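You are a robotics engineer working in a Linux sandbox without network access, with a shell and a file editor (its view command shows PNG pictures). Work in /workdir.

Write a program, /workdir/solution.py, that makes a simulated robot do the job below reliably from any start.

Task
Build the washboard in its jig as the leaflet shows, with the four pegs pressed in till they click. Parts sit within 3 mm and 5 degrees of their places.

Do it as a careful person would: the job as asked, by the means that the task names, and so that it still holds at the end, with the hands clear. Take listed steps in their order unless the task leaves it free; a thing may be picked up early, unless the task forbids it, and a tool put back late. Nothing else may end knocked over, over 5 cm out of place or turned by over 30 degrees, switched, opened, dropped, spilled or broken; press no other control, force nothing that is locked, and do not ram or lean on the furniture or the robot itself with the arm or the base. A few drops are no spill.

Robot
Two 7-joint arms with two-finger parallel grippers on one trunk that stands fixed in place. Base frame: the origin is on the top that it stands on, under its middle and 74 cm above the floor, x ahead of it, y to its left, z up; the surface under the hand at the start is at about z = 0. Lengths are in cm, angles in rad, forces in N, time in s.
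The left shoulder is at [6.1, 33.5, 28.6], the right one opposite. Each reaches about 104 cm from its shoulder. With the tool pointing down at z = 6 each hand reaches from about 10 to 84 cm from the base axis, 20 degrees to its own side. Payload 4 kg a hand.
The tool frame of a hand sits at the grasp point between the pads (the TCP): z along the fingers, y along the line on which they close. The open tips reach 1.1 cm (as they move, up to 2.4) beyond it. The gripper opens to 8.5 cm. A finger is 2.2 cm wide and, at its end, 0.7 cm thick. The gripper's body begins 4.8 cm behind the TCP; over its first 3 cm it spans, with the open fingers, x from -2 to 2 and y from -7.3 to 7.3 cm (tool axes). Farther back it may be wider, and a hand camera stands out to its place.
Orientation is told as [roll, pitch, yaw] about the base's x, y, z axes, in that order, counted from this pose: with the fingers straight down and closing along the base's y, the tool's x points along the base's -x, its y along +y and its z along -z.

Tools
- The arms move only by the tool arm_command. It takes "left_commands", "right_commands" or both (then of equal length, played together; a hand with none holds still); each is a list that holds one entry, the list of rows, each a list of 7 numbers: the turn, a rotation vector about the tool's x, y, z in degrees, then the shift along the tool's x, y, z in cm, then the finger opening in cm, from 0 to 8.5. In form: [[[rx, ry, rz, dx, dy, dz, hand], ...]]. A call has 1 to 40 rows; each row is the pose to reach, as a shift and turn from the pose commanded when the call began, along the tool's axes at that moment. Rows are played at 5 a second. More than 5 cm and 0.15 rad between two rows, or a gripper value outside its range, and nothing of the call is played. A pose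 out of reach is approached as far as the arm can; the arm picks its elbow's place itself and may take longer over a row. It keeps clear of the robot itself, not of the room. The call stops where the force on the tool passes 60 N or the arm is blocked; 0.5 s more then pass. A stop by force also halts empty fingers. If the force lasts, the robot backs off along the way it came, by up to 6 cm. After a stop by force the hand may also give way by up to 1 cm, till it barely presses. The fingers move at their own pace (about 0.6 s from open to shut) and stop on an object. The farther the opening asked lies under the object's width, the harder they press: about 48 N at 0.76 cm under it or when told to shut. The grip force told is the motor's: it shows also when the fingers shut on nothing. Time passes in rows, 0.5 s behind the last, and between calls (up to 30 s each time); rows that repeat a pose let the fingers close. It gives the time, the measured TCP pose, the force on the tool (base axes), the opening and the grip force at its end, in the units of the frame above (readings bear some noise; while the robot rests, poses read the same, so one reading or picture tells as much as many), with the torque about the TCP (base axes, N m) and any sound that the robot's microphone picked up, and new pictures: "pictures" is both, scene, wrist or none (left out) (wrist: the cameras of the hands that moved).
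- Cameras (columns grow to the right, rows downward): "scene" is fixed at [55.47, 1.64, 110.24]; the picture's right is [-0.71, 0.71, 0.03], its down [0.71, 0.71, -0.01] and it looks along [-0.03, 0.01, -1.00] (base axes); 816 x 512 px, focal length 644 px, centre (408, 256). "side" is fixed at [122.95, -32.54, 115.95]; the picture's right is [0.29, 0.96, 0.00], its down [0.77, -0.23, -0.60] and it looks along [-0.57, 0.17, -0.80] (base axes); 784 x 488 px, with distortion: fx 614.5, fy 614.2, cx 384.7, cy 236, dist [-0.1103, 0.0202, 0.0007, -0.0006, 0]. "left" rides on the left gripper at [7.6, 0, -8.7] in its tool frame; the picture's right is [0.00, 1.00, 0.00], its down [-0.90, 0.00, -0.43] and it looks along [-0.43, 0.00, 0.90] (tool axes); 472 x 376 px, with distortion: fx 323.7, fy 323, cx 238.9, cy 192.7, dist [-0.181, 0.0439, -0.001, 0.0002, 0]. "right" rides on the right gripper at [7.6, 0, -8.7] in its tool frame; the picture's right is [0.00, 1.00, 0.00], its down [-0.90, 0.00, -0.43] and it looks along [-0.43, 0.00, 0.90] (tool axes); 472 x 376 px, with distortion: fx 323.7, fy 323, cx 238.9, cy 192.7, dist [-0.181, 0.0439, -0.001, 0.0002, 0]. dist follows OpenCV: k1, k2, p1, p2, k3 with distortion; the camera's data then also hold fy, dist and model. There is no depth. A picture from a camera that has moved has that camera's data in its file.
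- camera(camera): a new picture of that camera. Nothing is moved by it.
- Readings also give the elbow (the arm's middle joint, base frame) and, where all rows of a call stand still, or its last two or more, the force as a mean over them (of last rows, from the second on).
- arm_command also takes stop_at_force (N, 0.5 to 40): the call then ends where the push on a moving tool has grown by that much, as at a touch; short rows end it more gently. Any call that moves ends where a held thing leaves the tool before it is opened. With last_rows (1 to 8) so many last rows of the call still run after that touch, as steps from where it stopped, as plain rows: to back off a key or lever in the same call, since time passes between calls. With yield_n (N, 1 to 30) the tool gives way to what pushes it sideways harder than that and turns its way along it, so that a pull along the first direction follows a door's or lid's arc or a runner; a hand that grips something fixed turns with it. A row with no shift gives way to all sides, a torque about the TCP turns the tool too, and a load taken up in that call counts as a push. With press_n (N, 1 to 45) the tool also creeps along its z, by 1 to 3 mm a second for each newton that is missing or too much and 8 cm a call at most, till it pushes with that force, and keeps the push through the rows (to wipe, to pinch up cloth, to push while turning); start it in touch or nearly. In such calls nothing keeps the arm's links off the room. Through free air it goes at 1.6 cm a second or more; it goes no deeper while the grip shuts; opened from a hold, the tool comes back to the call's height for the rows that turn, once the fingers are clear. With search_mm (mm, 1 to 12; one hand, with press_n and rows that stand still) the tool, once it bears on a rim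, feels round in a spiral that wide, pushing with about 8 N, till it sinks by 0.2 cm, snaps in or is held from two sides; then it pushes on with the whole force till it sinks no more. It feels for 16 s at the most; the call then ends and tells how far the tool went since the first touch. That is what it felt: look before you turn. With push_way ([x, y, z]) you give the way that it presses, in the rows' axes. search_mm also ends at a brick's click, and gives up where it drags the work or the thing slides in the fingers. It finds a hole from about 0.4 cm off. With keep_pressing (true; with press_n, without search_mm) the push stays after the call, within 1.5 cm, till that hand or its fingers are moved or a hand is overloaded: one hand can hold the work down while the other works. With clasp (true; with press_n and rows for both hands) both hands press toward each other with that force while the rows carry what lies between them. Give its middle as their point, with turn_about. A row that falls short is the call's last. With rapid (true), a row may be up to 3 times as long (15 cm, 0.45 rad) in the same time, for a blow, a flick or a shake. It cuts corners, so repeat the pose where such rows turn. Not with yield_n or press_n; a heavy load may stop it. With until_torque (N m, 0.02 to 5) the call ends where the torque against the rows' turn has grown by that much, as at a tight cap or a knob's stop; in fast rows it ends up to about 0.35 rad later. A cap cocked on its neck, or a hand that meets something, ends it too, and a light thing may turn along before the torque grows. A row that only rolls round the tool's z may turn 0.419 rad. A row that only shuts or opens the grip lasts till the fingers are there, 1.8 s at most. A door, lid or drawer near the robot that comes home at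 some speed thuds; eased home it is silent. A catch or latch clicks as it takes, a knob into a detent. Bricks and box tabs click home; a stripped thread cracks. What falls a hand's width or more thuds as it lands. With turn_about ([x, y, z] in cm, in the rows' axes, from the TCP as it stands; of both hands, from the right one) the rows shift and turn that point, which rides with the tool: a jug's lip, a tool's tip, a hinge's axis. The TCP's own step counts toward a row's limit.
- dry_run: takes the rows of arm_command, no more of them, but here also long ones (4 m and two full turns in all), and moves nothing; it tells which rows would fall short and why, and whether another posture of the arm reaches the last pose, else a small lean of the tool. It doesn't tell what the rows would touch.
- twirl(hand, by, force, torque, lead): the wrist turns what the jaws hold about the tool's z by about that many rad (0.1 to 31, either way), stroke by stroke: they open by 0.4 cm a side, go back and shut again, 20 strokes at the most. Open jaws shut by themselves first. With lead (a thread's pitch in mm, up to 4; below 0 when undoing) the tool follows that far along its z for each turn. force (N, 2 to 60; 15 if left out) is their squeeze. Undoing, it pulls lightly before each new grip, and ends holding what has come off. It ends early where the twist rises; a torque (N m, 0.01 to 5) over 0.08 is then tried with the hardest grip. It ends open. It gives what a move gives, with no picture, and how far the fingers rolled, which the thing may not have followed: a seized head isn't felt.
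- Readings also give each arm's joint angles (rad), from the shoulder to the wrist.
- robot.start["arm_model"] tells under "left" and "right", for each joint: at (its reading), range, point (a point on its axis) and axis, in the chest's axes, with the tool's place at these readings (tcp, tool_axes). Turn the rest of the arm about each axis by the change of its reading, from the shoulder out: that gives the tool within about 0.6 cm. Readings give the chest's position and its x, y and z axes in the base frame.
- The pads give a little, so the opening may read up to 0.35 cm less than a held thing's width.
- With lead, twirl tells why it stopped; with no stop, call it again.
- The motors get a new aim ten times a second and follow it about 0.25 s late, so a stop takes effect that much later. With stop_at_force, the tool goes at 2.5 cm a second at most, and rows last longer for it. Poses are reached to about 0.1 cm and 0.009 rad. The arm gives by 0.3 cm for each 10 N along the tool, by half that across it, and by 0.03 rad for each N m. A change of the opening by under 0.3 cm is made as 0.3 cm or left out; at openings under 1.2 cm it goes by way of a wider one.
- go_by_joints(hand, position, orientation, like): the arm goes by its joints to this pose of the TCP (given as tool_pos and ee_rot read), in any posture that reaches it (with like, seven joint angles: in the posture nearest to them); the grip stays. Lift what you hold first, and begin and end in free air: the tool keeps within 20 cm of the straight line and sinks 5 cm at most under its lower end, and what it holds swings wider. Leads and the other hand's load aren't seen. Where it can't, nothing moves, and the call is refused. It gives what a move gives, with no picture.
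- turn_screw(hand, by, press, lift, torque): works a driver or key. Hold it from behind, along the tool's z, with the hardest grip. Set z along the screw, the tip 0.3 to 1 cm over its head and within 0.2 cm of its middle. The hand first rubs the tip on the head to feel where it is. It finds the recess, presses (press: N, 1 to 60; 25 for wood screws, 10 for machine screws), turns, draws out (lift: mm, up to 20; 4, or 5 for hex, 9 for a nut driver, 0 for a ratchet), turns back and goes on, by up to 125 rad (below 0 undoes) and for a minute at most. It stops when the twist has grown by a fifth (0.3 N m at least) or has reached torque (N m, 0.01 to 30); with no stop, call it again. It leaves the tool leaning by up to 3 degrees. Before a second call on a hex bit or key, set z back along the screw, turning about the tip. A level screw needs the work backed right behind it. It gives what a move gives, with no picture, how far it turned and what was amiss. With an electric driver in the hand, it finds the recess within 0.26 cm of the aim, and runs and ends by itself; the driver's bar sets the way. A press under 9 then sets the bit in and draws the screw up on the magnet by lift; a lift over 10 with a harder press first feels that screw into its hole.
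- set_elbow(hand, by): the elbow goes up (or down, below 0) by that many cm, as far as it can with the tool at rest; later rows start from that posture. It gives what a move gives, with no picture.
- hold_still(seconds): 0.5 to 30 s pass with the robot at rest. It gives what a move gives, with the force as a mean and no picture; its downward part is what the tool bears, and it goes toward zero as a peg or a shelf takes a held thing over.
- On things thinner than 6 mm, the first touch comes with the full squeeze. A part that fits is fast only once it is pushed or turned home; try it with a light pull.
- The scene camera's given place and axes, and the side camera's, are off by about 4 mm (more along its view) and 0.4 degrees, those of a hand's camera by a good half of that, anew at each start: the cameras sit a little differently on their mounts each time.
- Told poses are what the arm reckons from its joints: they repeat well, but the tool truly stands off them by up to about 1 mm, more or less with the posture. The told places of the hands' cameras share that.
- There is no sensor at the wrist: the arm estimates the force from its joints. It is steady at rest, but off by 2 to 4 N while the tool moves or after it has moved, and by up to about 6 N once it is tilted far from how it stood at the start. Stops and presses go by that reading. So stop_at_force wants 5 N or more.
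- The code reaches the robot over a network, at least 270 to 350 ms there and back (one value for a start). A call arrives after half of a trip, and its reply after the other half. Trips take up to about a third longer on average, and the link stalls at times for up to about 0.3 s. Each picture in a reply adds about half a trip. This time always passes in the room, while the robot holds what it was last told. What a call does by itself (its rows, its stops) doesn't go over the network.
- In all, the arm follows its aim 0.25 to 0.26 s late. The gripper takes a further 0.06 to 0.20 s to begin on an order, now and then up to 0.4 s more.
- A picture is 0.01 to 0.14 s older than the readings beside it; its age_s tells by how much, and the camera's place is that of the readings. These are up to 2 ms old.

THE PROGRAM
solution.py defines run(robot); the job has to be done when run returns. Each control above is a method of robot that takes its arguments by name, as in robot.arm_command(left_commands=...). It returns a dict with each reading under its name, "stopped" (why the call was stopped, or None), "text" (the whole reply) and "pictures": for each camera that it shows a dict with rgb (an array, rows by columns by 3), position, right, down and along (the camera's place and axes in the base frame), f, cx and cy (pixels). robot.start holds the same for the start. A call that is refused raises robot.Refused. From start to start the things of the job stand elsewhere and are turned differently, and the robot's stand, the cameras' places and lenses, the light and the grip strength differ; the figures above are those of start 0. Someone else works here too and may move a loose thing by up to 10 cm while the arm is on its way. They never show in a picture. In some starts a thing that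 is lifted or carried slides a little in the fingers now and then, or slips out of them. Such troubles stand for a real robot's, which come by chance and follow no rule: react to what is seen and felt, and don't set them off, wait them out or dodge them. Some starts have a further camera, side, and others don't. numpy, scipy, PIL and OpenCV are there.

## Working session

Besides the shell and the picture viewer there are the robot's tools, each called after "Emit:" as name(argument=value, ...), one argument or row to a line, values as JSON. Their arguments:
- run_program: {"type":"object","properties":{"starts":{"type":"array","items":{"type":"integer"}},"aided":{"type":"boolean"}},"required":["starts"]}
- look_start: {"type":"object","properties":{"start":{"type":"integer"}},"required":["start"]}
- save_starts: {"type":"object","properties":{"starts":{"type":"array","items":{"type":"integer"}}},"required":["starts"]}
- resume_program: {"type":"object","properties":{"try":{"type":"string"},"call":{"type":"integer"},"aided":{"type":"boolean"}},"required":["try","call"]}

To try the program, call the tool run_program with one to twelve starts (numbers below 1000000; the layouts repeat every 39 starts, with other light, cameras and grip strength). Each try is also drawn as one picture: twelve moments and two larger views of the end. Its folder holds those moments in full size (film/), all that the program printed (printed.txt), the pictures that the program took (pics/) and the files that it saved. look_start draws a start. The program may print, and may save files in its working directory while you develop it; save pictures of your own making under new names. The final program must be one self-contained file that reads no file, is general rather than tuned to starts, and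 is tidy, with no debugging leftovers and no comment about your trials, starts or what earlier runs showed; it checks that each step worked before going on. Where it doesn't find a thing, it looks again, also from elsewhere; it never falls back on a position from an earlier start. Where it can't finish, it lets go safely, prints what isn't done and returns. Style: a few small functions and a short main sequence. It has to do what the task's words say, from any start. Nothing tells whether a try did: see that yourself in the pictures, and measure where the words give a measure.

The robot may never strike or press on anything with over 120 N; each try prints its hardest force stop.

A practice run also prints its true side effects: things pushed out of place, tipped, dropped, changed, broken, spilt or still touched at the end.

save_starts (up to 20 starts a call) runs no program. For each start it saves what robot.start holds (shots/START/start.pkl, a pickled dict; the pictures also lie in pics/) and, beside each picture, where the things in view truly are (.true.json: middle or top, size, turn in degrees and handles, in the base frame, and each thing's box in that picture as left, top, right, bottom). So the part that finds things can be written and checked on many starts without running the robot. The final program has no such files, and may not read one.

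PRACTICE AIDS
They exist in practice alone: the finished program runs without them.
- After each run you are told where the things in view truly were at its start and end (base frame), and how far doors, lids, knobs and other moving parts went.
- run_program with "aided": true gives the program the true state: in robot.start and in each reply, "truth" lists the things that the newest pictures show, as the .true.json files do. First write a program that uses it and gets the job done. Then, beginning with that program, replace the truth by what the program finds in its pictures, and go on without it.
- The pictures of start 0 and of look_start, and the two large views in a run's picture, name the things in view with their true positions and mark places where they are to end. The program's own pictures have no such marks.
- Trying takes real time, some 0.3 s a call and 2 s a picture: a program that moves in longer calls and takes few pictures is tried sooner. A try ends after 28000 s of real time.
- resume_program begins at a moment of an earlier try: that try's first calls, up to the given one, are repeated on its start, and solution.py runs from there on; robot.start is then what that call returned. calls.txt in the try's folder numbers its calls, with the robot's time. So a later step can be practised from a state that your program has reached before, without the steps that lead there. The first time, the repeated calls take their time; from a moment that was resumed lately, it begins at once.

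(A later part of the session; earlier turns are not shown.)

```bash
cd /workdir; cat src/30_camera.py src/40_arm.py
```

```text
# ---------------------------------------------------------------- pictures


class View:
    """A picture, the camera that took it, and the boxes of the fingers in it."""

    def __init__(self, picture, mount=np.eye(4), tool=None, fingers=()):
        self.rgb = cv2.GaussianBlur(picture["rgb"].astype(np.float32), (0, 0), 0.6)
        axes = np.array([picture["right"], picture["down"], picture["along"]]).T
        self.told = frame(picture["position"], Rotation.from_matrix(axes).as_matrix())
        self.pose = self.told @ mount
        self.focal = np.array([picture["f"], picture.get("fy", picture["f"])])
        self.centre = np.array([picture["cx"], picture["cy"]])
        self.distortion = np.array(picture.get("dist", np.zeros(5)), float)
        self.tool, self.fingers = tool, list(fingers)

    @property
    def eye(self):
        return self.pose[:3, 3]

    def lens(self, points):
        """The pixels of points that are given in the camera's frame."""
        depth = np.maximum(points[..., 2], norm(points[..., :2], axis=-1) / 3 + 0.01)
        x, y = points[..., 0] / depth, points[..., 1] / depth
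        k1, k2, p1, p2, k3 = self.distortion
        r = np.minimum(x * x + y * y, 2)
        gain = 1 + r * (k1 + r * (k2 + r * k3))
        bent = [x * gain + 2 * p1 * x * y + p2 * (r + 2 * x * x), y * gain + p1 * (r + 2 * y * y) + 2 * p2 * x * y]
        return np.stack(bent, axis=-1) * self.focal + self.centre

    def pixels(self, points):
        return self.lens(apply(inv(self.pose), points))

    def rays(self, pixels):
        lens = np.array([[self.focal[0], 0, self.centre[0]], [0, self.focal[1], self.centre[1]], [0, 0, 1]])
        flat = cv2.undistortPoints(np.reshape(pixels, (-1, 1, 2)).astype(float), lens, self.distortion)[:, 0]
        return np.c_[flat, np.ones(len(flat))] @ self.pose[:3, :3].T

    def on_plane(self, pixels, z):
        rays = self.rays(pixels)
        return self.eye + rays * (z - self.eye[2]) / rays[:, 2:]

    def shows(self, points, boxes=()):
        """Which points lie in the picture and behind neither a finger nor one of the boxes."""
        pixels = self.pixels(points)
        inside = ((pixels > 3) & (pixels < np.array(self.rgb.shape[1::-1]) - 4)).all(1)
        inside[inside] = ~hidden(self.eye, points[inside], [*self.fingers, *boxes])
        return inside

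    def tinted(self, tint, boxes):
        """A weighted sum of the log colours, less its wider mean; NaN on the picture's rim, the fingers and the boxes."""
        clear = np.pad(np.ones(np.subtract(self.rgb.shape[:2], 2), np.float32), 1)
        for one in [*self.fingers, *boxes]:
            cv2.fillConvexPoly(clear, cv2.convexHull(self.pixels(box_points([one], 4)).astype(np.int32)), 0)
        tinted = np.log(self.rgb + 8) @ np.float32(tint)
        mean = cv2.blur(tinted * clear, (151, 151)) / (cv2.blur(clear, (151, 151)) + 1e-6)
        return np.where(clear > 0, tinted - mean, np.nan)


def sample(image, pixels):
    """The image at pixels, which come as an array of rows by columns by 2."""
    pixels = pixels.astype(np.float32)
    return cv2.remap(image, pixels[..., 0], pixels[..., 1], cv2.INTER_CUBIC, borderMode=cv2.BORDER_REPLICATE)


def nearest_edges(view, edges, pose, reach):
    """For edges at a pose in the camera's frame: the nearby edges of the picture, their normals and weights."""
    pixels = view.lens(apply(pose, edges[:, 0]))
    along, darker = (view.lens(apply(pose, edges[:, 0] + 0.01 * edges[:, k])) - pixels for k in (1, 2))
    along /= norm(along, axis=1, keepdims=True) + 1e-12
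    normals = along[:, ::-1] * [1, -1]
    offsets = np.arange(-reach - 1.5, reach + 1.6, 0.5)
    across = pixels[:, None] + offsets[:, None] * normals[:, None]
    colours = np.mean([sample(view.rgb, across + k * along[:, None]) for k in (-1.5, 0, 1.5)], axis=0)
    change = colours[:, 2:] - colours[:, :-2]
    grey = change.mean(2)
    strength = np.sqrt(grey ** 2 + 3 * change.var(2))
    strength[np.sum(darker * normals, axis=1)[:, None] * grey > 0] = 0
    before, here, after, offsets = strength[:, :-2], strength[:, 1:-1], strength[:, 2:], offsets[2:-2]
    score = np.sqrt(here) * ((here > before) & (here >= after)) * np.exp(-0.5 * (offsets / reach) ** 2)
    best = np.arange(len(edges)), score.argmax(1)
    found = score[best] > 0
    bend = np.minimum(before[best] - 2 * here[best] + after[best], -1e-6)
    offset = offsets[best[1]] + found * 0.25 * (before[best] - after[best]) / bend
    return pixels + offset[:, None] * normals, normals, found * np.clip((here[best] - 1.5) / 8, 0, 1)


def align(sightings, poses_for, spread, start=None, reaches=(8, 4, 2, 2)):
    """Find the numbers that lay edges on those of the pictures.

    sightings are pairs of a view and edges; poses_for(numbers) gives the pose of each in its
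    camera's frame; spread is how far from 0 each number is likely to be. Returns the numbers and,
    for each, the share of the edge points that tell of it and lie on an edge of the picture.
    """
    spread = np.array(spread, float)
    numbers = np.zeros(len(spread)) if start is None else np.array(start, float)
    for reach in reaches:
        found = [nearest_edges(view, edges, pose, reach) for (view, edges), pose in zip(sightings, poses_for(numbers))]
        pixels, normals, weights = (np.concatenate(part) for part in zip(*found))

        def misses(guess):
            drawn = [view.lens(apply(pose, edges[:, 0])) for (view, edges), pose in zip(sightings, poses_for(guess))]
            return np.sum((np.concatenate(drawn) - pixels) * normals, axis=1)

        miss = misses(numbers)
        slopes = np.array([misses(numbers + 1e-3 * nudge) - miss for nudge in np.diag(spread)]).T / 1e-3
        step = np.zeros(len(spread))
        for scale in np.geomspace(reach / 2, max(0.35, reach / 8), 8):
            weighted = slopes.T * 4 * weights / (1 + ((miss + slopes @ step) / scale) ** 2) ** 2
            step = -np.linalg.solve(weighted @ slopes + np.eye(len(step)), weighted @ miss + numbers / spread)
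        numbers = numbers + step * spread
    agrees = (np.abs(miss + slopes @ step) < 0.8) * np.minimum(1, 3 * weights)
    return numbers, agrees @ slopes ** 2 / (np.sum(slopes ** 2, axis=0) + 1e-9)


def sighting(view, thing, pose, boxes):
    """The view and those edges of the thing that it shows, if the thing is at this pose."""
    edges = thing.shape.seen_from(apply(inv(pose), view.eye))
    own = [] if thing.kind == "peg" else placed(pose, thing.shape.boxes)
    return view, edges[view.shows(apply(pose, edges[:, 0]), [*boxes, *own])]


def fit(views, thing, spread, boxes=(), pivot=None, start=np.zeros(6), reaches=(8, 4, 2, 2)):
    """The thing's pose near its last one, and how well the pictures bear it out, from 0 to 1.

    spread is how far it may have shifted along and turned about the axes of pivot, or its own.
    """
    pivot = thing.pose if pivot is None else pivot
    rest = inv(pivot) @ thing.pose
    for stage in (reaches[:1], reaches[1:]):
        sightings = [sighting(view, thing, pivot @ twist(start) @ rest, boxes) for view in views]
        sightings = [(view, edges) for view, edges in sightings if len(edges) >= 12]
        if not sightings:
            return thing.pose, 0.0
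        cameras = [inv(view.pose) @ pivot for view, _ in sightings]

        def poses_for(six):
            moved = twist(six) @ rest
            return [camera @ moved for camera in cameras]

        start, support = align(sightings, poses_for, spread, start, stage)
    return pivot @ twist(start) @ rest, support[:3][np.array(spread[:3]) >= 0.5 * max(spread[:3])].min()


def refit(views, thing, spread, boxes, pivot=None, starts=()):
    """Like fit, but it looks farther off only if the pictures do not clearly show the thing near its last pose."""
    fits = [fit(views, thing, np.divide(spread, 3), boxes, pivot, reaches=(2.5, 2, 2))]
    if fits[0][1] < 0.65:
        fits += [fit(views, thing, spread, boxes, pivot, np.array(start, float)) for start in (np.zeros(6), *starts)]
    pose, support = max(fits, key=lambda result: result[1])
    return (pose, support) if support > fits[0][1] + 0.1 else fits[0]


def calibrate(arm, views, things):
    """Find how the hand's camera sits, from its own finger pads and from things that several views show."""
    def poses(numbers):
        return [thing.pose @ twist(six) for thing, six in zip(things, numbers[6:].reshape(-1, 6))]

    def in_cameras(numbers):
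        mount, moved = twist(numbers[:6]), poses(numbers)
        return [inv(arm.camera @ mount), *(inv(view.told @ mount) @ moved[k] for view, k in pairs)]

    pads = View(arm.robot.start["pictures"][arm.hand]), PADS.edges
    boxes = [one for thing in things for one in thing.boxes()]
    spread = np.concatenate([[0.25] * 3, [0.005] * 3, *(thing.spread for thing in things)])
    numbers = np.r_[untwist(arm.mount), np.zeros(6 * len(things))]
    pairs = list(product(views, range(len(things))))
    for reaches in ((5, 3), (2, 2)) if things else ((16, 12, 8, 4, 2, 2),):
        seen = {(view, k): sighting(view, things[k], poses(numbers)[k], boxes) for view, k in pairs}
        pairs = [pair for pair in pairs if len(seen[pair][1]) >= 12]
        numbers, _ = align([pads, *(seen[pair] for pair in pairs)], in_cameras, spread, numbers, reaches)
        arm.mount = twist(numbers[:6])
        for view in views:
            view.pose = view.told @ arm.mount


# ---------------------------------------------------------------- arms

DOWN = frame(axes=np.diag([-1.0, 1.0, -1.0]))   # the tool at roll, pitch and yaw 0
OPEN = 8.5
CARRY = 8.0                                     # loads go this high over the table, in case they slide in the fingers


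def tip_reach(opening):
    """How far the finger tips reach beyond the TCP."""
    return np.interp(opening, [0, 2.5, 4.5, 6.5, 8.5], [2.4, 2.33, 2.12, 1.72, 1.1])


def finger_boxes(opening):
    """What the fingers hide from the hand's camera, in the tool's frame."""
    tip, half = tip_reach(opening), opening / 2
    return [box((0, side * y, z), size) for side in (-1, 1) for y, z, size in (
        (half + 0.35, tip - 1.9, (1.15, 0.45, 2.0)), (half + 1.0, tip - 2.3, (0.95, 0.45, 1.8)),
        (half + 1.9, tip - 5.6, (1.9, 1.9, 2.1)))]


def hand_balls(opening):
    """Balls (x, y, z, radius) that stand for the fingers and for the rest of the hand, in the tool's frame."""
    tip, half = tip_reach(opening), opening / 2
    finger = [(x, half + y, tip - z, 0.04) for x in np.linspace(-1.1, 1.1, 5)
              for y, z in ((0, 0), (0.7, 0), (0, 0.7), (1.3, 0.7), (0, 1.5), (1.3, 1.5))]
    finger += [(x, half + 0.65, tip - z, 0.7) for x in (-0.5, 0.5) for z in (2.2, 3.2)]
    finger += [(x, y, z, 1.0) for x in (-0.8, 0.8) for y, z in (
        (half + 1.0, tip - 4.5), (half + 2.2, tip - 4.8), (3.2 + 0.7 * half, tip - 6.5), (5.4 + 0.25 * half, -6.8))]
    body = [(0, 0, -6.9, 2.1), (-4.2, 0, -10, 2.6), (8, 0, -10, 2.5), (6, -2.5, -15, 3), (6, 2.5, -15, 3)]
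    body += [(0, 0, -z, 4.3 if z < 20 else 5.5) for z in (11, 15, 19, 23, 27, 31)]
    return np.r_[finger, np.multiply(finger, [1, -1, 1, 1])], np.array(body)


class Arm:
    """One arm: its readings, its reach and its plain moves."""

    def __init__(self, robot, hand):
        self.robot, self.hand, self.reply = robot, hand, robot.start
        self.aim, self.opening = self.pose, OPEN
        self.camera = inv(self.pose) @ View(robot.start["pictures"][hand]).told
        self.mount = np.eye(4)               # the camera's true pose in its told one
        self.load, self.hold = None, None    # what is in the hand, and its pose in the tool's frame
        model = robot.start["arm_model"][hand]
        shoulder, elbow, wrist = np.array(model["point"])[[1, 3, 5]]
        self.shoulder = shoulder + robot.start["chest position"]
        self.lengths = norm(elbow - shoulder), norm(wrist - elbow), norm(model["tcp"] - wrist)
        self.signs, turned = [], np.eye(3)
        for axis, angle in zip(model["axis"], model["at"]):
            straight = turned.T @ axis
            self.signs.append(np.sign(straight.sum()))
            turned = turned @ turn(*straight * angle)[:3, :3]

    def reading(self, name):
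        return self.reply[f"{self.hand}_{name}"]

    @property
    def pose(self):
        return frame(self.reading("tool_pos"), Rotation.from_euler("xyz", self.reading("ee_rot")).as_matrix()) @ DOWN

    @property
    def gap(self):
        return self.reading("finger_gap")

    def posture(self, poses):
        """For an array of tool poses, with the elbow up: joint angles, elbow, wrist, and room left in the joints."""
        upper, fore, hand = self.lengths
        wrist = poses[:, :3, 3] - hand * poses[:, :3, 2]
        out = wrist - self.shoulder
        span, bearing = norm(out, axis=1), np.arctan2(out[:, 1], out[:, 0])
        bend = np.arccos(np.clip((span ** 2 - upper ** 2 - fore ** 2) / (2 * upper * fore), -1, 1))
        lean = np.arccos(out[:, 2] / span) - np.arctan2(fore * np.sin(bend), upper + fore * np.cos(bend))
        elbow = self.shoulder + Rotation.from_euler("ZY", np.c_[bearing, lean]).apply(upper * UP)
        rest = Rotation.from_euler("ZY", np.c_[bearing, lean + bend]).inv().as_matrix() @ poses[:, :3, :3]
        roll, flex = np.arctan2(rest[:, 1, 2], rest[:, 0, 2]), np.arccos(np.clip(rest[:, 2, 2], -1, 1))
        spin = np.arctan2(-rest[:, 2, 1], rest[:, 2, 0])
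        room = np.min([(upper + fore - 0.9 - span) / 10, (span - 30) / 10, 1.9 - np.abs(roll),
                       flex - 0.35, 1.97 - flex, 2.8 - np.abs(spin)], axis=0)
        return np.c_[bearing, lean, 0 * lean, bend, roll, flex, spin] * self.signs, elbow, wrist, room

    def drawn_in(self, poses):
        """The poses, with those beyond the arm's reach moved level toward the shoulder."""
        upper, fore, hand = self.lengths
        out = poses[:, :3, 3] - hand * poses[:, :3, 2] - self.shoulder
        radius = norm(out[:, :2], axis=1)
        limit = np.sqrt(np.maximum((upper + fore - 1.0) ** 2 - out[:, 2] ** 2, 1)) - 0.6 * np.maximum(out[:, 2] - 27, 0)
        poses = poses.copy()
        poses[:, :2, 3] -= out[:, :2] * np.maximum(0, 1 - limit / radius)[:, None]
        return poses

    def raised(self, pose, by):
        return self.drawn_in((shift(z=by) @ pose)[None])[0]

    def clearance(self, poses, opening, boxes, carried=np.zeros((0, 3))):
        """For an array of tool poses: how near hand, arm and carried points come to the boxes."""
        _, elbow, wrist, _ = self.posture(poses)
        links = np.stack([elbow + (end - elbow) * k for end in (wrist, self.shoulder) for k in (0.2, 0.4, 0.6, 0.8)], 1)
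        free = gaps(links, 5, boxes)
        for balls in filter(len, (*hand_balls(opening), np.pad(carried, ((0, 0), (0, 1))))):
            centres = balls[:, :3] @ poses[:, :3, :3].transpose(0, 2, 1) + poses[:, None, :3, 3]
            free = np.minimum(free, gaps(centres, balls[:, 3], boxes))
        return free

    def play(self, poses, **options):
        """Run through the poses; True if nothing stopped the arm."""
        for first in range(0, len(poses), 24):
            changes = [untwist(inv(self.aim) @ pose) for pose in poses[first:first + 24]]
            rows = [[*np.degrees(six[3:]).tolist(), *six[:3].tolist(), min(float(self.opening), OPEN)] for six in changes]
            self.reply = self.robot.arm_command(**{f"{self.hand}_commands": [rows]}, **options)
            done = not self.reply["stopped"] and "out of reach" not in self.reply["text"]
            self.aim = poses[first:first + 24][-1] if done and "press_n" not in options else self.pose
            if self.load:
                self.load.pose = self.pose @ self.hold
                if self.gap < min(0.7, WIDTHS[self.load.kind] / 2):
                    lost, self.load = self.load, None
                    raise Stuck(f"the {lost.kind} slipped out of the hand")
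            if not done:
                return False
        return True

    def arrive(self, poses):
        """Run through poses in free air, and learn from where the arm ends how its aim lies."""
        if not self.play([*poses, poses[-1]]):
            raise Stuck(f"the {self.hand} arm was stopped on its way: {self.reply['stopped'] or 'out of reach'}")
        error = untwist(inv(self.aim) @ self.pose)
        self.aim = self.aim @ twist(error * (1 if norm(error[:3]) > 0.2 else 0.4))

    def go(self, pose, step=2.5):
        self.arrive(line(self.aim, pose, step))

    def load_boxes(self):
        return placed(self.hold, self.load.shape.boxes) if self.load else []

    def way_to(self, pose, boxes):
        return route(self, self.aim, pose, boxes, max(self.gap, self.opening), self.load_boxes())

    def travel(self, pose, boxes):
        poses = self.way_to(pose, boxes)
        if poses is None:
            raise Stuck(f"the {self.hand} arm has no free way")
        self.arrive(poses)

    def feel(self, pose, force, step=0.12):
        """Move gently to the pose; True if it met no such force."""
        return self.play(line(self.aim, pose, step), stop_at_force=force)

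    def settle(self, pose, tips):
        """Hover at the pose, with the tips (points in the tool's frame) as exactly over their places as may be.

        The arm leaves out very small steps, so each correction is made by way of a larger one.
        """
        places, aim = apply(pose, tips), pose
        about = frame(places.mean(0))
        levers = np.cross(UP, places - places.mean(0))
        for tolerance in np.linspace(0.02, 0.05, 7):
            if not self.play([*line(self.aim, about @ level(0, 0, 0.5, 0.03) @ inv(about) @ aim, 2), aim, aim]):
                raise Stuck(f"the {self.hand} arm was stopped over its place")
            miss = (places - apply(self.pose, tips)) * [1, 1, 0]
            if norm(miss, axis=1).max() < tolerance:
                return
            yaw = np.sum(levers * miss) / (np.sum(levers ** 2) + 20)
            aim = about @ level(*0.7 * miss.mean(0), 0.7 * yaw) @ inv(about) @ aim

    def set_opening(self, opening):
        self.opening = opening
        self.play([self.aim] * 3)

    def go_by_joints(self, pose):
        angles = Rotation.from_matrix((pose @ DOWN)[:3, :3]).as_euler("xyz")
        self.reply = self.robot.go_by_joints(hand=self.hand, position=pose[:3, 3].tolist(), orientation=angles.tolist(),
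                                             like=self.posture(pose[None])[0][0].tolist())
        self.aim = self.pose

    def look(self, at_load=False):
        picture = self.robot.camera(camera=self.hand)["pictures"][self.hand]
        tool = View(picture).told @ inv(self.camera)
        in_front = [*finger_boxes(self.gap), *([] if at_load else self.load_boxes())]
        return View(picture, self.mount, tool, placed(tool, in_front))

    def looking_at(self, point, axes, away):
        """The tool pose with these axes that has the point in the middle of the picture, so far away."""
        camera = frame(axes=axes[:3, :3]) @ self.camera
        return frame(point - away * camera[:3, 2] - camera[:3, 3], axes[:3, :3])


def lean_and_yaw(pose):
    lean = swing(-UP, pose[:3, 2])
    return lean, heading(turn(*-lean) @ pose @ DOWN)


def arch(start, end, height, winding):
    """Poses that rise to a height, cross over while they turn the given way round, and come down."""
    (lean, yaw), (end_lean, end_yaw) = lean_and_yaw(start), lean_and_yaw(end)
    spin = wrap(end_yaw - yaw) + 2 * np.pi * winding
    top, end_top = shift(z=height - start[2, 3]) @ start, shift(z=height - end[2, 3]) @ end
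    count = int(max(distance(top, end_top) / 2.5, (abs(spin) + norm(end_lean - lean)) / 0.13)) + 1
    across = [frame(top[:3, 3] + k * (end_top - top)[:3, 3]) @ turn(*lean + k * (end_lean - lean))
              @ turn(z=yaw + k * spin) @ DOWN for k in np.linspace(0, 1, count + 1)[1:]]
    return np.array([*line(start, top, 2.5), *across, *line(end_top, end, 2.5)])


def route(arm, start, end, boxes, opening, load=()):
    """A free way from one tool pose to another, as low as may be; None if there is none.

    load is the boxes of what the hand carries, in the tool's frame.
    """
    carried = box_points(load)
    lowest = max(start[2, 3], end[2, 3])
    if len(carried) and norm((end - start)[:2, 3]) > 9:
        lowest = max(lowest, start[2, 3] + CARRY - apply(start, carried)[:, 2].min())
    spin = wrap(lean_and_yaw(end)[1] - lean_and_yaw(start)[1])
    for margin, height, winding in product((1.5, 0.5), np.arange(lowest, max(lowest, 42) + 1, 3), (0, -np.sign(spin))):
        poses = arm.drawn_in(arch(start, end, height, winding))
        poses[-1] = end
        if arm.posture(poses)[3].min() < min(0, arm.posture(start[None])[3][0]) - 0.1:
            continue
        from_ends = np.minimum(*(norm(poses[:, :3, 3] - pose[:3, 3], axis=1) for pose in (start, end)))
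        if np.all(arm.clearance(poses, opening, boxes, carried) > np.minimum(margin, 0.25 * from_ends - 0.3)):
            return [pose for a, b in zip([start, *poses], poses) for pose in line(a, b, 4.5, 0.14)]
    return None
```

```bash
cd /workdir; cat src/50_find.py src/60_bench.py
```

```text
# ---------------------------------------------------------------- finding things

WHOLE_TABLE = (45, -5), (40, 50)                # its middle and half its size
CELL = 1 / 3                                    # of the maps that things are looked for in
DARK, RED, GREY, PALE = (-1, 0, 0), (1, -1, 0), (-1, 0, 1), (-1, 1, 0)   # weights of log red, green and blue


def ring(inner, outer, z, counts, x=0.0, y=0.0):
    """Pairs of points, one on an inner and one on an outer rectangle."""
    pairs = []
    for side in (-1, 1):
        pairs += [((x + k, y + side * inner[1], z), (x + k, y + side * outer[1], z))
                  for k in np.linspace(-inner[0], inner[0], counts[0] + 2)[1:-1]]
        pairs += [((x + side * inner[0], y + k, z), (x + side * outer[0], y + k, z))
                  for k in np.linspace(-inner[1], inner[1], counts[1] + 2)[1:-1]]
    return pairs


def cue(tint, contrast, share, *pairs):
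    """In each pair of points the first has more of the tint, by about the contrast, in this share of the views."""
    return tint, contrast, share, np.concatenate(pairs).astype(float)


LABELS = [((x, 3, 1), (x, -3, 1)) for x in (-16.8, -16, -15.2, -14.4, 14.8, 15.6, 16.4, 17.2)]
LOOKS = {   # for each kind: the height of its frame, how many turns to try, and its cues
    "jig": (0, 180, cue(DARK, 0.5, 0.5, ring((18.2, 3.2), (19.8, 4.8), 0.5, (10, 4)), LABELS)),
    "leg": (1.8, 240, cue(DARK, 0.9, 0.5, *(ring((0.2, 0.25), (1.15, 1.2), 2.8, (1, 1), x) for x in MORTISES))),
    "head board": (7.3, 72, cue(RED, 0.4, 0.5, *(ring((2.4, 0), (3.8, 2.5), z, (3, 1)) for z in (5, 9, 13)))),
    "leaflet": (0, 90, cue(GREY, 0.4, 0.8, ring((19.5, 8.2), (22.5, 11.2), 0, (8, 4)),
                           *(ring((19.5, 0), (23, 6), z, (counts, 1), y=z / 2 - 9.4) for z, counts in ((8, 0), (16, 0), (24, 6))))),
    "ribbed panel": (7.3, 72, cue(GREY, 0.3, 0.8, *(ring((5.5, 0), (7, 2.5), z, (4, 1)) for z in (5, 9, 13)))),
    "rail": (9.4, 1, cue(DARK, 0.7, 0.6, ring((0, 0), (0.55, 0.55), 17.8, (1, 1))),
             cue(RED, 0.15, 0.9, *(ring((0.3, 0.3), (2.6, 2.6), z, (1, 1)) for z in (5, 10, 15)))),
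    "rail tray": (0, 120, cue(PALE, 0.1, 0.5, ring((5.9, 11.4), (7.1, 12.6), 0.6, (6, 10)))),
    "leg tray": (0, 120, cue(PALE, 0.1, 0.5, ring((17.9, 5.4), (19.1, 6.6), 0.6, (14, 5)))),
}


def tint_map(views, tinted, points, share):
    """The tint that a share of the views has at a grid of points; NaN where none shows them."""
    layers = np.sort([sample(image, view.pixels(points)) for view, image in zip(views, tinted)], axis=0)
    rank = np.maximum(np.isfinite(layers).sum(0, keepdims=True) - 1, 0) * (1 - share)
    return np.mean([np.take_along_axis(layers, k.astype(int), 0)[0] for k in (rank, rank + 0.5)], axis=0)


def scan(views, looks, middle, half, known, count):
    """The level poses in a rectangle of the table that best have these looks, with their scores from 0 to 1."""
    height, turns, *cues = looks
    yaws = np.arange(turns) * 2 * np.pi / turns
    corner, (rows, columns) = np.subtract(middle, half), (int(2 * size / CELL) for size in half)
    scores = np.zeros((turns, rows, columns), np.float32)
    for tint, contrast, share, pairs in cues:
        margin = int(norm(pairs[..., :2], axis=-1).max() / CELL) + 2
        ground = corner + CELL * (np.dstack(np.indices((rows + 2 * margin, columns + 2 * margin))) - margin)
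        tinted = [view.tinted(tint, known) / contrast for view in views]
        for z in np.unique(pairs[..., 2]):
            plane = tint_map(views, tinted, np.dstack([ground, np.full(ground.shape[:2], z)]), share)
            for yaw, score in zip(yaws, scores):
                for ends in np.rint(apply(turn(z=yaw), pairs[pairs[:, 0, 2] == z])[..., :2] / CELL).astype(int) + margin:
                    more, less = (plane[i:i + rows, j:j + columns] for i, j in ends)
                    score += np.fmin(np.fmax(more - less, 0), 1) / (len(pairs) * len(cues))
    best = scores.max(0)
    peaks = sorted(np.argwhere(best == cv2.dilate(best, np.ones((9, 9)))).tolist(), key=lambda peak: -best[tuple(peak)])
    return [(level(*corner + CELL * np.array([i, j]), height, yaws[scores[:, i, j].argmax()]), best[i, j])
            for i, j in peaks[:count]]


SWAYS = [(0, y + 6.5 * lean, 0, lean, 0, yaw)
         for y, lean, yaw in product((-1.2, 0, 1.2), (-0.04, 0.04), (-0.15, 0, 0.15))]
TRIES = {   # for each kind: the least merit of a find, and the changes of a pose to start a fit from
    "jig": (0.25, []), "leg": (0.4, [(0, 0, -0.3, -0.25, 0, 0), (0, 0, -0.3, 0.25, 0, 0), (0, 0, -0.8, 0, 0, 0)]),
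    "rail tray": (0.18, []), "leg tray": (0.15, []), "leaflet": (0.15, [(0, y, 0, 0, 0, 0) for y in (-1.5, 1.5)]),
    "rail": (0.22, [(0, 0, 0, 0, 0, k * np.pi / 6) for k in range(1, 6)]),
    "head board": (0.25, SWAYS), "ribbed panel": (0.18, [*SWAYS, (0.87, 0, 0, 0, 0, 0), (-0.87, 0, 0, 0, 0, 0)]),
}


def best_fit(views, kind, pose, boxes):
    """The best of the fits that start at the pose and around it."""
    things = [Thing(kind, pose @ twist(np.array(change, float))) for change in (np.zeros(6), *TRIES[kind][1])]
    return max((fit(views, thing, thing.spread, boxes) for thing in things), key=lambda result: result[1])


def dark_spots(views, known):
    """Places on the table where the head of a peg may be, the likeliest first."""
    spots = []
    for z in (0.9, 1.8, 2.8):
        looks = z, 1, cue(DARK, 0.8, 0.6, ring((0.45, 0.45), (1.9, 1.9), z, (2, 2)))
        spots += scan(views, looks, *WHOLE_TABLE, known, 12)
    return [pose[:3, 3] for pose, score in sorted(spots, key=lambda spot: -spot[1]) if score > 0.3]


def upright_frame(pose):
    """The same peg's pose with its y axis level, and set plumb if it nearly is."""
    axis = pose[:3, 2]
    slant = np.arccos(np.clip(axis[2], -1, 1))
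    if min(slant, np.pi - slant) < 0.15:
        slant = np.pi * round(slant / np.pi)
    head = apply(pose, PEG_HALF / 2 * UP)
    return frame(head) @ turn(z=np.arctan2(axis[1], axis[0])) @ turn(y=slant) @ shift(z=-PEG_HALF / 2)


def peg_at(views, head, boxes):
    """The pose of a peg whose head is near this point, and how well the pictures bear it out."""
    slants = [turn(z=yaw) @ turn(y=np.pi / 2) for yaw in np.arange(12) * np.pi / 6] + [np.eye(4), turn(y=np.pi)]
    pose, support = frame(head) @ shift(z=-PEG_HALF / 2), 0
    for _ in range(2):
        head = frame(apply(pose, PEG_HALF / 2 * UP))
        pegs = [Thing("peg", head @ slant @ shift(z=-PEG_HALF / 2)) for slant in slants]
        fits = [fit(views, peg, peg.spread, boxes, reaches=(12, 6, 3, 2)) for peg in pegs]
        pose, support = max([(pose, support), *fits], key=lambda result: result[1])
    return upright_frame(pose), support


def find(views, kind, middle, half, known):
    """The things of a kind in a rectangle of the table, the surest first."""
    finds = []
    for rough, score in scan(views, LOOKS[kind], middle, half, known, 10):
        pose, support = best_fit(views, kind, rough, known)
        finds.append((score * support, Thing(kind, pose)))
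    things = []
    for merit, thing in sorted(finds, key=lambda pair: -pair[0]):
        if merit > TRIES[kind][0] and all(distance(thing.pose, other.pose) > 2.2 for other in things):
            things.append(thing)
    return things


# ---------------------------------------------------------------- the bench

TABLE = box((50, 0, -10), (200, 200, 10))
COUNTS = {"leg": 2, "rail": 4, "peg": 4}           # of all other kinds there is one
LOOKOUTS = ((42, 36, 40, -1.57, 0), (66, 28, 36, np.pi, 0.45), (62, 10, 36, np.pi, 0.3), (46, 8, 38, 1.4, 0),
            (30, 20, 40, np.pi, 0))                # x, y, z, yaw and tilt of the left tool; the right one mirrors them
IN_HAND = np.array([0.4, 0.06, 0.4, 0.01, 0.05, 0.01])   # how far a load may have moved, along and about the tool's axes
BORNE_OUT = 0.4                                    # the least support of a measurement


class Bench:
    """The arms and all that is known of the things on the table."""

    def __init__(self, robot):
        self.robot = robot
        self.arms = [Arm(robot, "left"), Arm(robot, "right")]
        self.things = []

    def all(self, kind, built=None):
        return [thing for thing in self.things if thing.kind == kind and built in (None, thing.built)]

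    def boxes(self, *but):
        but = [*but, *(arm.load for arm in self.arms)]
        return [one for thing in self.things if thing not in but for one in thing.boxes()]

    def solids(self, arm, *but):
        """What the arm has to keep clear of, once the other one is at rest."""
        other, = (self.lookout(one, 0) for one in self.arms if one is not arm)
        return [TABLE, box(other[:3, 3] + 20 * UP, (8, 6, 22)), *self.boxes(*but)]

    @staticmethod
    def lookout(arm, number, aside=0.0):
        """A pose high over the table; the first is where the arm rests."""
        x, y, z, yaw, tilt = LOOKOUTS[number]
        side = np.sign(arm.shoulder[1])
        return level(x - 4 * aside, side * (y + 6 * aside), z, side * (yaw + 0.4 * aside)) @ DOWN @ turn(y=tilt)

    def wake(self):
        """Raise both arms and bring them to rest in the posture that all later moves start from."""
        for arm in self.arms:
            calibrate(arm, [], [])
            arm.play(line(arm.aim, arm.raised(arm.aim, 38 - arm.aim[2, 3]), 3))
        for arm in self.arms:
            arm.go_by_joints(self.lookout(arm, 0))
            arm.go(self.lookout(arm, 0))

    def rest(self, arm):
        if distance(arm.aim, self.lookout(arm, 0)) > 1:
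            arm.travel(self.lookout(arm, 0), self.solids(arm))

    def travel(self, arm, pose):
        """Take the arm to the pose clear of everything, with the other arm out of the way."""
        for other in self.arms:
            if other is not arm:
                self.rest(other)
        arm.travel(pose, self.solids(arm))

    def views_from(self, arm, poses):
        """Pictures from the poses, or from higher up where something is near; some may be out of reach."""
        views = []
        for pose in poses:
            tries = np.array([arm.raised(pose, by) for by in (0, 3, 6, 10)])
            free = arm.clearance(tries, max(arm.gap, arm.opening), self.solids(arm), box_points(arm.load_boxes())) > 1.2
            if free.any() and arm.way_to(tries[free][0], self.solids(arm)):
                self.travel(arm, tries[free][0])
                views.append(arm.look())
        return views

    def missing(self, kind):
        return COUNTS.get(kind, 1) - len(self.all(kind))

    def search(self, views, kind):
        """Add the things of a kind that are still missing, as far as the pictures show them."""
        near = [(thing.pose[:2, 3], (15, 15)) for thing in self.all("head board", False) if kind == "ribbed panel"]
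        for region in (*near, WHOLE_TABLE):
            if self.missing(kind):
                self.things += find(views, kind, *region, self.boxes())[:self.missing(kind)]

    def survey(self, kinds):
        """Look the table over, again from other places if need be, till the things of these kinds are found."""
        for aside in (0, 1, -0.5):
            seen = {arm: self.views_from(arm, [self.lookout(arm, k, aside) for k in range(len(LOOKOUTS))])
                    for arm in self.arms}
            self.things = [thing for thing in self.things if thing.built or thing.kind not in kinds
                           or self.measure(sum(seen.values(), []), thing)]
            for kind in kinds:
                self.search(sum(seen.values(), []), kind)
                if kind in ("leg", "rail") and not self.all(kind, True):
                    for arm, views in seen.items():
                        calibrate(arm, views, [*self.all("leg"), *self.all("rail"), *self.all("jig")])
            if not any(map(self.missing, kinds)):
                break
        return sum(seen.values(), [])

    def measure(self, views, thing, spread=None, pivot=None):
        """Correct the pose of a thing that has hardly moved; True if the pictures bear it out."""
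        pose, support = refit(views, thing, thing.spread if spread is None else spread, self.boxes(thing), pivot)
        if support > BORNE_OUT:
            thing.pose = pose
        return support > BORNE_OUT

    def measure_load(self, arm, freedom=1.0):
        """Correct how the load sits in the hand; True if a picture bears it out."""
        view = arm.look(at_load=True)
        arm.load.pose = view.tool @ arm.hold
        pivot = level(*apply(view.tool, (0, 0, 1.8)), heading(view.tool @ turn(z=np.pi / 2)) - np.pi / 2)
        spread = IN_HAND * freedom * [0.2 if arm.load.kind == "peg" else 1, 1, 1, 1, 1, 1]
        far = {"rail": 5.0, "peg": 0.5}.get(arm.load.kind, 2.0) * spread[2] / IN_HAND[2]
        slides = [(0, 0, -by, 0, 0, 0) for by in np.arange(0.4, far, 0.4)]
        pose, support = refit([view], arm.load, spread, self.boxes(), pivot, slides)
        if support > BORNE_OUT:
            arm.load.pose, arm.hold = pose, inv(view.tool) @ pose
        return support > BORNE_OUT
```

```bash
cd /workdir; cat src/70_work.py src/80_pegs.py src/90_main.py
```

```text
# ---------------------------------------------------------------- moving a part

SPARE = 1.2                                        # how much wider than a part the fingers are beside it
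EITHER_WAY = [np.eye(4), turn(z=np.pi)]
AROUND = [turn(z=yaw) for yaw in np.arange(24) * np.pi / 12]
FEET = {"leg": 1.0, "rail": RAIL_END, "peg": PEG_HALF, **dict.fromkeys(BOARDS, BOARD_HALF_HEIGHT)}   # below the origin


class Seat:
    """A place for a part.

    supports are the things that bear it, and where() gives its pose on them; turns fit as well as
    that pose. It goes in by depth, and meets the supports at spots along its x.
    """

    def __init__(self, kind, supports, where, turns, depth, spots=(0,)):
        self.kind, self.supports, self.where, self.turns, self.depth = kind, supports, where, turns, depth
        self.spots = spots
        self.feet = np.array([(x, 0, -FEET[kind]) for x in spots])


def peg_grasps():
    """The head between the finger tips, with the hand at any slant to the peg."""
    for slant, spin, depth, side in product(np.radians([0, 30, 45, 60, 75, 90, 135]), np.arange(24) * np.pi / 12,
                                            (0.3, 0.45, 0.7), (-0.3, 0, 0.3)):
        for way in EITHER_WAY[:1 + (slant > 0)]:
            tips = shift(z=PEG_HALF / 2) @ turn(z=spin) @ turn(y=slant) @ DOWN @ shift(side, z=depth)
            yield tips @ way, 0.3 * min(slant, 0.5) + 0.5 * (0.7 - depth) + 0.2 * abs(side)


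def grasps(kind):
    """Ways to take a part: tool poses in its frame, and what speaks against each."""
    if kind == "peg":
        ways = list(peg_grasps())
    elif kind == "leg":
        ways = [(shift(x, z=z) @ way @ DOWN @ turn(y=tilt), 0.1 * abs(x) + z + 0.6 + abs(tilt)) for x, z, way, tilt in
                product((0, -2, 2, -4, 4), (-0.6, -0.3, 0), EITHER_WAY, (0, -0.25, 0.25, -0.5, 0.5))]
    else:
        z = RAIL_END - 5.6 if kind == "rail" else BOARD_HALF_HEIGHT - 3.4
        ways = [(shift(z=z) @ way @ DOWN @ turn(y=tilt), abs(tilt)) for way in EITHER_WAY for tilt in (0, -0.25, 0.25)]
    tips, costs = map(np.array, zip(*ways))
    return tips @ shift(z=-tip_reach(WIDTHS[kind])), costs


def strain(bench, arm, part, poses, rise):
    """For tool poses at a part: below 0 if the arm is easy there and that much higher, infinite if it cannot be there."""
    room = np.minimum(arm.posture(poses)[3], arm.posture(shift(z=rise) @ poses)[3])
    free, able = np.zeros(len(poses)), (room > 0) & (poses[:, 2, 2] < 0.05)
    if able.any():
        free[able] = arm.clearance(poses[able], WIDTHS[part.kind] + SPARE, bench.solids(arm, part))
    return np.where(free > 0.05, -np.minimum(room, 0.5) - np.minimum(free, 0.2), np.inf)


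def plan(bench, parts, seat):
    """The best part for the seat, with the arm, the grasp and the turn in the seat; None if there is no way."""
    holds, costs = grasps(seat.kind)
    goals = seat.where() @ np.array(seat.turns)
    best, least = None, np.inf
    for part, arm in product(parts, bench.arms):
        taking = costs + strain(bench, arm, part, part.pose @ holds, 4)
        for k in np.argsort(taking)[:np.isfinite(taking).sum()]:
            if taking[k] - 0.7 >= least:
                break
            total = taking[k] + strain(bench, arm, part, goals @ holds[k], seat.depth + 1)
            if seat.kind == "rail":
                foot = apply(seat.where(), [(x, 0, -4.5) for x in (-1.3, 1.3)])
                total += [hidden(eye + 2 * UP, foot, bench.boxes(part)).mean() for eye in (goals @ holds[k] @ arm.camera)[:, :3, 3]]
            ends = shift(z=4) @ part.pose @ holds[k], shift(z=seat.depth + 1) @ goals[total.argmin()] @ holds[k]
            if total.min() < least and route(arm, *ends, bench.solids(arm, part), WIDTHS[part.kind],
                                             placed(inv(holds[k]), part.shape.boxes)):
                best, least = (part, arm, holds[k], seat.turns[total.argmin()]), total.min()
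    return best


def look_over(bench, arm, pose, height):
    """Two pictures from above a tool pose, one from each side."""
    across = pose[:3, 1] * [1, 1, 0] / norm(pose[:2, 1])
    sides = [arm.raised(frame(side * across) @ pose, height) for side in (-4, 4)]
    return bench.views_from(arm, sorted(sides, key=lambda side: distance(side, arm.aim)))


def look_around(bench, point, arms, away=17):
    """Close pictures of a point from three sides."""
    options = []
    for arm in arms:
        poses = np.array([arm.looking_at(point, way @ DOWN, away) for way in AROUND])
        room = np.where(arm.clearance(poses, OPEN, bench.solids(arm)) > 1, arm.posture(poses)[3], -1)
        options.append((np.minimum(room, 0.5).sum(), arm, poses[room > 0]))
    _, arm, poses = max(options, key=lambda option: option[0])
    if len(poses) < 3:
        return look_around(bench, point, bench.arms, away + 6) if away < 30 else []
    poses = poses[np.argsort(arm.posture(poses)[0][:, 6])]
    arm.opening = OPEN
    return bench.views_from(arm, poses[[int(len(poses) * share) for share in (0.2, 0.5, 0.8)]])


def look_at_seat(bench, arm, seat, tool):
    """Pictures of the spots of a seat, which the load is to reach at this tool pose."""
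    height = seat.depth + (5 if seat.kind == "rail" else 3)
    if len(seat.supports) < 2:
        return look_over(bench, arm, tool, height)
    spots = sorted(apply(seat.where(), seat.feet), key=lambda spot: norm(spot - arm.aim[:3, 3]))
    shifts = [(spot - apply(tool, (4, 0, 0))) * [1, 1, 0] for spot in spots]
    return [view for by in shifts for view in look_over(bench, arm, frame(by) @ tool, height)]


def look_at_part(bench, arm, part, grasp):
    """Measure a loose part from near."""
    if part.kind == "peg":
        head = apply(part.pose, PEG_HALF / 2 * UP)
        pose, support = peg_at(look_around(bench, head, [arm]), head, bench.boxes(part))
    else:
        arm.opening = 6.5
        pose, support = best_fit(look_over(bench, arm, part.pose @ grasp, 9), part.kind, part.pose, bench.boxes(part))
    if support < BORNE_OUT:
        raise Stuck(f"the {part.kind} is not where it was")
    part.pose = pose


def approach(bench, seat, parts):
    """Choose one of the parts for the seat, and go and measure it; gives the plan for it, if there is one."""
    choice = plan(bench, parts, seat)
    if choice:
        part, arm, grasp, _ = choice
        look_at_part(bench, arm, part, grasp)
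        return plan(bench, [part], seat)


def pick(bench, part, arm, grasp):
    """Close the fingers on the part and lift it clear of its holder."""
    width, take = WIDTHS[part.kind], part.pose @ grasp
    arm.opening = width + SPARE
    bench.travel(arm, arm.raised(take, 3 if part.kind == "peg" else 7))
    if not bench.measure([arm.look()], part, (0.5, 0.5, 0.003, 0.001, 0.001, 0.03), frame(part.pose[:3, 3])):
        raise Stuck(f"the {part.kind} is not where it was")
    take = part.pose @ grasp
    if not arm.feel(take, 10, step=0.4):
        raise Stuck(f"the fingers met something beside the {part.kind}")
    arm.set_opening(0)
    if abs(arm.gap - width + 0.1) > 0.3:
        raise Stuck(f"the fingers missed the {part.kind}")
    square = untwist(inv(arm.pose) @ take) * [1, 0, 1, 0, 1, 0]     # the pads centre the part and set it square
    arm.load, arm.hold, part.source = part, twist(square) @ inv(grasp), part.pose
    bench.measure_load(arm, (2, 1, 0.05, 1, 0.05, 1))
    low = arm.aim, part.pose[2, 3]
    if not (arm.feel(shift(z=4) @ arm.aim, 30, step=0.5) and bench.measure_load(arm) and part.pose[2, 3] > low[1] + 3):
        arm.feel(low[0], 8, step=0.3)
        release(arm)
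        raise Stuck(f"the {part.kind} did not come up with the hand")


def check_load(bench, arm):
    if not bench.measure_load(arm):
        raise Stuck(f"the {arm.load.kind} has turned in the hand")


def height_in(seat, arm):
    """How far the load is above its place, at the foot where it is highest."""
    return (apply(arm.pose @ arm.hold, seat.feet) - apply(seat.where(), seat.feet))[:, 2].max()


def lower(bench, arm, seat, height, force, step):
    """Feel straight down till the load is at this height above its place; True if it got there."""
    arm.feel(shift(z=height - 0.1 - height_in(seat, arm)) @ arm.aim, force, step)
    bench.measure_load(arm)
    return height_in(seat, arm) < height + 0.25


def pecks(seat, ring):
    """Small changes of a seat's pose to try in turn: none, then those on a ring."""
    pitch = ring * (0.06 if seat.kind == "peg" else 0.1)
    shifts = [shift(pitch * np.cos(angle), pitch * np.sin(angle)) for angle in np.linspace(0, 2 * np.pi, 4 * ring + 3)[1:]]
    turns = [turn(z=side * 2 * pitch / np.ptp(seat.spots)) for side in (-1, 1) if len(seat.spots) > 1]
    return [np.eye(4), *turns, *shifts] if ring else [np.eye(4)] * 2


def insert(bench, arm, seat, way):
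    """Lower the load into its seat; if it catches, lift it and try again, later on a little to one side."""
    def tool(height, peck=np.eye(4)):
        return shift(z=height) @ seat.where() @ peck @ way @ inv(arm.hold)

    entry = max(0, seat.depth - (2.5 if seat.kind in BOARDS else 0.5))
    for ring in (0, 1, 2):
        views = look_at_seat(bench, arm, seat, tool(0))
        if not all([bench.measure(views, support) for support in seat.supports]):
            raise Stuck(f"what is to bear the {seat.kind} is not where it was")
        check_load(bench, arm)
        bench.travel(arm, tool(seat.depth + 0.8))
        check_load(bench, arm)
        for peck in pecks(seat, ring):
            arm.settle(tool(seat.depth + 0.25, peck), apply(arm.hold, seat.feet))
            if lower(bench, arm, seat, entry, 8, 0.1) and (not entry or lower(bench, arm, seat, 0, 18, 0.3)):
                return
            arm.go(shift(z=seat.depth + 0.8 - height_in(seat, arm)) @ arm.aim, step=1)
    raise Stuck(f"the {seat.kind} does not go into its place")


def release(arm):
    part, arm.load = arm.load, None
    arm.set_opening(WIDTHS[part.kind] + SPARE)
    arm.go(shift(z=6) @ arm.aim)


def put_back(bench, arm):
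    """Set the load down where it was taken."""
    part = arm.load
    try:
        insert(bench, arm, Seat(part.kind, [], lambda: part.source, [], 2.5 if part.kind != "leg" else 0.5), np.eye(4))
    except Stuck:
        if arm.load:
            arm.feel(shift(z=-box_points(part.boxes())[:, 2].min()) @ arm.aim, 6, step=0.3)
    release(arm)


def put_in(bench, seat):
    """Bring a loose part into the seat and see that it sits."""
    choice = approach(bench, seat, bench.all(seat.kind, False))
    if not choice:
        raise Stuck(f"there is no {seat.kind} that a hand can take to its place")
    part, arm, grasp, way = choice
    pick(bench, part, arm, grasp)
    insert(bench, arm, seat, way)
    release(arm)
    part.pose, arm.opening = seat.where(), 6.5
    views = look_over(bench, arm, arm.aim, 3)
    seen = bench.measure(views, part, (0.05 if part.kind in BOARDS else 0.3, 0.3, 0.2, 0.01, 0.01, 0.05))
    off = untwist(inv(seat.where()) @ part.pose)
    if not seen or norm(off[:3]) > 0.3 or norm(off[3:]) > 0.09:
        raise Stuck(f"the {part.kind} does not sit in its place")
    part.pose, part.built = seat.where() @ level(*off[:2], 0, off[5]), True
# ---------------------------------------------------------------- pegs

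STARTED = 0.6                                      # how far the fingers put a peg into its hole


def find_pegs(bench):
    """Look for the loose pegs from above, and then at each from near."""
    views = bench.survey(("rail tray", "leg tray"))
    for tray in bench.all("rail tray"):
        if apply(inv(tray.pose), bench.rack)[0] > 0:
            tray.pose = tray.pose @ turn(z=np.pi)
    looked = []
    for spot in dark_spots(views, bench.boxes(*bench.all("rail tray"), *bench.all("leg tray"))):
        if bench.missing("peg") and all(norm(spot - other) > 1.8 for other in looked):
            pose, support = peg_at(look_around(bench, spot, bench.arms), spot, bench.boxes())
            looked.append(spot)
            if support > 0.55:
                bench.things.append(Thing("peg", pose))
                looked.append(apply(pose, PEG_HALF / 2 * UP))


def in_hole(hole):
    return Seat("peg", [hole], lambda: hole.pose @ shift(z=PEG_HALF - STARTED), AROUND, STARTED)


def on_tray(tray):
    """A peg lying in the middle of an empty tray."""
    turns = [yaw @ turn(y=np.pi / 2) @ spin for yaw, spin in product(AROUND[::3], AROUND)]
    return Seat("peg", [tray], lambda: tray.pose @ shift(z=TRAY_TOP + PEG_HEAD), turns, 0)


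def lay_out(bench):
    """Lay a peg that no hand can take to its hole on the leg tray, where it can be taken from any side."""
    seat = on_tray(*bench.all("leg tray"))
    choice = approach(bench, seat, bench.all("peg", False))
    if not choice:
        raise Stuck("there is no peg that a hand can take")
    peg, arm, grasp, way = choice
    pick(bench, peg, arm, grasp)
    goal = seat.where() @ way @ inv(arm.hold)
    bench.travel(arm, shift(z=2) @ goal)
    arm.feel(goal, 6)
    release(arm)


def press(bench, peg):
    """Press a peg home with the shut fingers."""
    top = apply(peg.pose, PEG_HALF * UP)
    poses = frame(top + (tip_reach(0) + 1) * UP) @ np.array(AROUND) @ DOWN
    arm = min(bench.arms, key=lambda one: distance(one.aim, peg.pose))
    room = np.minimum(arm.posture(poses)[3], 0.5) - 0.1 * norm(poses[:, :3, 0] - arm.aim[:3, 0], axis=1)
    above = poses[room.argmax()]
    arm.opening = 0
    bench.travel(arm, shift(z=2) @ above)
    arm.go(above)
    arm.feel(shift(z=-2.5) @ above, 6)
    for force in (10, 18, 26, 34, 45):
        arm.play([arm.aim] * 10, press_n=force)
    arm.go(shift(z=4) @ above)


def put_peg(bench, hole):
    seat = in_hole(hole)
    for _ in range(3):
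        choice = approach(bench, seat, bench.all("peg", False))
        if choice:
            break
        lay_out(bench)
    else:
        raise Stuck("there is no peg that a hand can take to its place")
    peg, arm, grasp, way = choice
    pick(bench, peg, arm, grasp)
    insert(bench, arm, seat, way)
    release(arm)
    press(bench, peg)
    peg.pose, peg.built = hole.pose @ shift(z=0.1), True
    bench.measure(look_around(bench, apply(peg.pose, PEG_HALF / 2 * UP), [arm]), peg, (0.3, 0.3, 0.3, 0.01, 0.01, 0.001))


# ---------------------------------------------------------------- the job

WOOD = ("leg", "jig", "head board", "leaflet", "rail", "ribbed panel")


def in_jig(jig):
    return Seat("leg", [jig], lambda: jig.pose @ shift(z=JIG_TOP + 1), [np.eye(4)], 1.2, (-15, 15))


def in_mortise(leg, x):
    return Seat("rail", [leg], lambda: leg.pose @ shift(x, z=1 + RAIL_BODY), EITHER_WAY, RAIL_END - RAIL_BODY)


def lined_up(things, spots, z):
    """The level pose, z higher than the things, whose x axis best has them at these spots."""
    places = np.array([thing.pose[:3, 3] for thing in things])
    along = (spots - np.mean(spots)) @ places
    return level(*places.mean(0) + z * UP, np.arctan2(along[1], along[0])) @ shift(-np.mean(spots))


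def in_grooves(kind, rails):
    spots = np.array([-0.5, 0.5]) * distance(rails[0].pose, rails[1].pose)
    return Seat(kind, rails, lambda: lined_up(rails, spots, BOARD_HALF_HEIGHT - RAIL_BODY), EITHER_WAY,
                RAIL_BODY + RAIL_END, spots)


def on_tenons(holes):
    depth = RAIL_END - RAIL_BODY
    return Seat("leg", holes, lambda: lined_up(holes, MORTISES, 1 - depth), [np.eye(4)], depth, MORTISES)


def build(bench):
    """Do those steps of the leaflet that are still to do."""
    if not bench.all("leg", True):
        put_in(bench, in_jig(*bench.all("jig")))
    leg = min(bench.all("leg", True), key=lambda one: one.pose[2, 3])
    for x in MORTISES[len(bench.all("rail", True)):]:
        put_in(bench, in_mortise(leg, x))
    rails = sorted(bench.all("rail"), key=lambda rail: (inv(leg.pose) @ rail.pose)[0, 3])
    for kind, pair in zip(BOARDS, (rails[:2], rails[2:])):
        if not bench.all(kind, True):
            put_in(bench, in_grooves(kind, pair))
    holes = [Thing("hole", rail.pose @ shift(z=RAIL_END)) for rail in rails]
    if bench.all("leg", False):
        put_in(bench, on_tenons(holes))
    if not bench.all("peg", False):
        find_pegs(bench)
    for hole in holes[len(bench.all("peg", True)):]:
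        put_peg(bench, hole)


def back_off(bench):
    """Put back what a hand holds, and bring both arms to rest."""
    for arm in bench.arms:
        if arm.load:
            put_back(bench, arm)
        if distance(arm.aim, bench.lookout(arm, 0)) > 1:
            arm.opening = max(arm.gap, arm.opening)
            arm.play(line(arm.aim, arm.raised(arm.aim, max(0, 30 - arm.aim[2, 3])), 2))
            bench.rest(arm)


def run(robot):
    bench = Bench(robot)
    bench.wake()
    for _ in range(4):
        try:
            bench.things = [thing for thing in bench.things if thing.built or thing.kind != "peg"]
            bench.survey(WOOD)
            if any(map(bench.missing, WOOD)):
                raise Stuck(f"not found: {[kind for kind in WOOD if bench.missing(kind)]}")
            if not bench.all("rail", True):
                bench.rack = np.mean([rail.pose[:3, 3] for rail in bench.all("rail")], axis=0)
            build(bench)
            break
        except Stuck as trouble:
            print(trouble)
            back_off(bench)
    back_off(bench)
```

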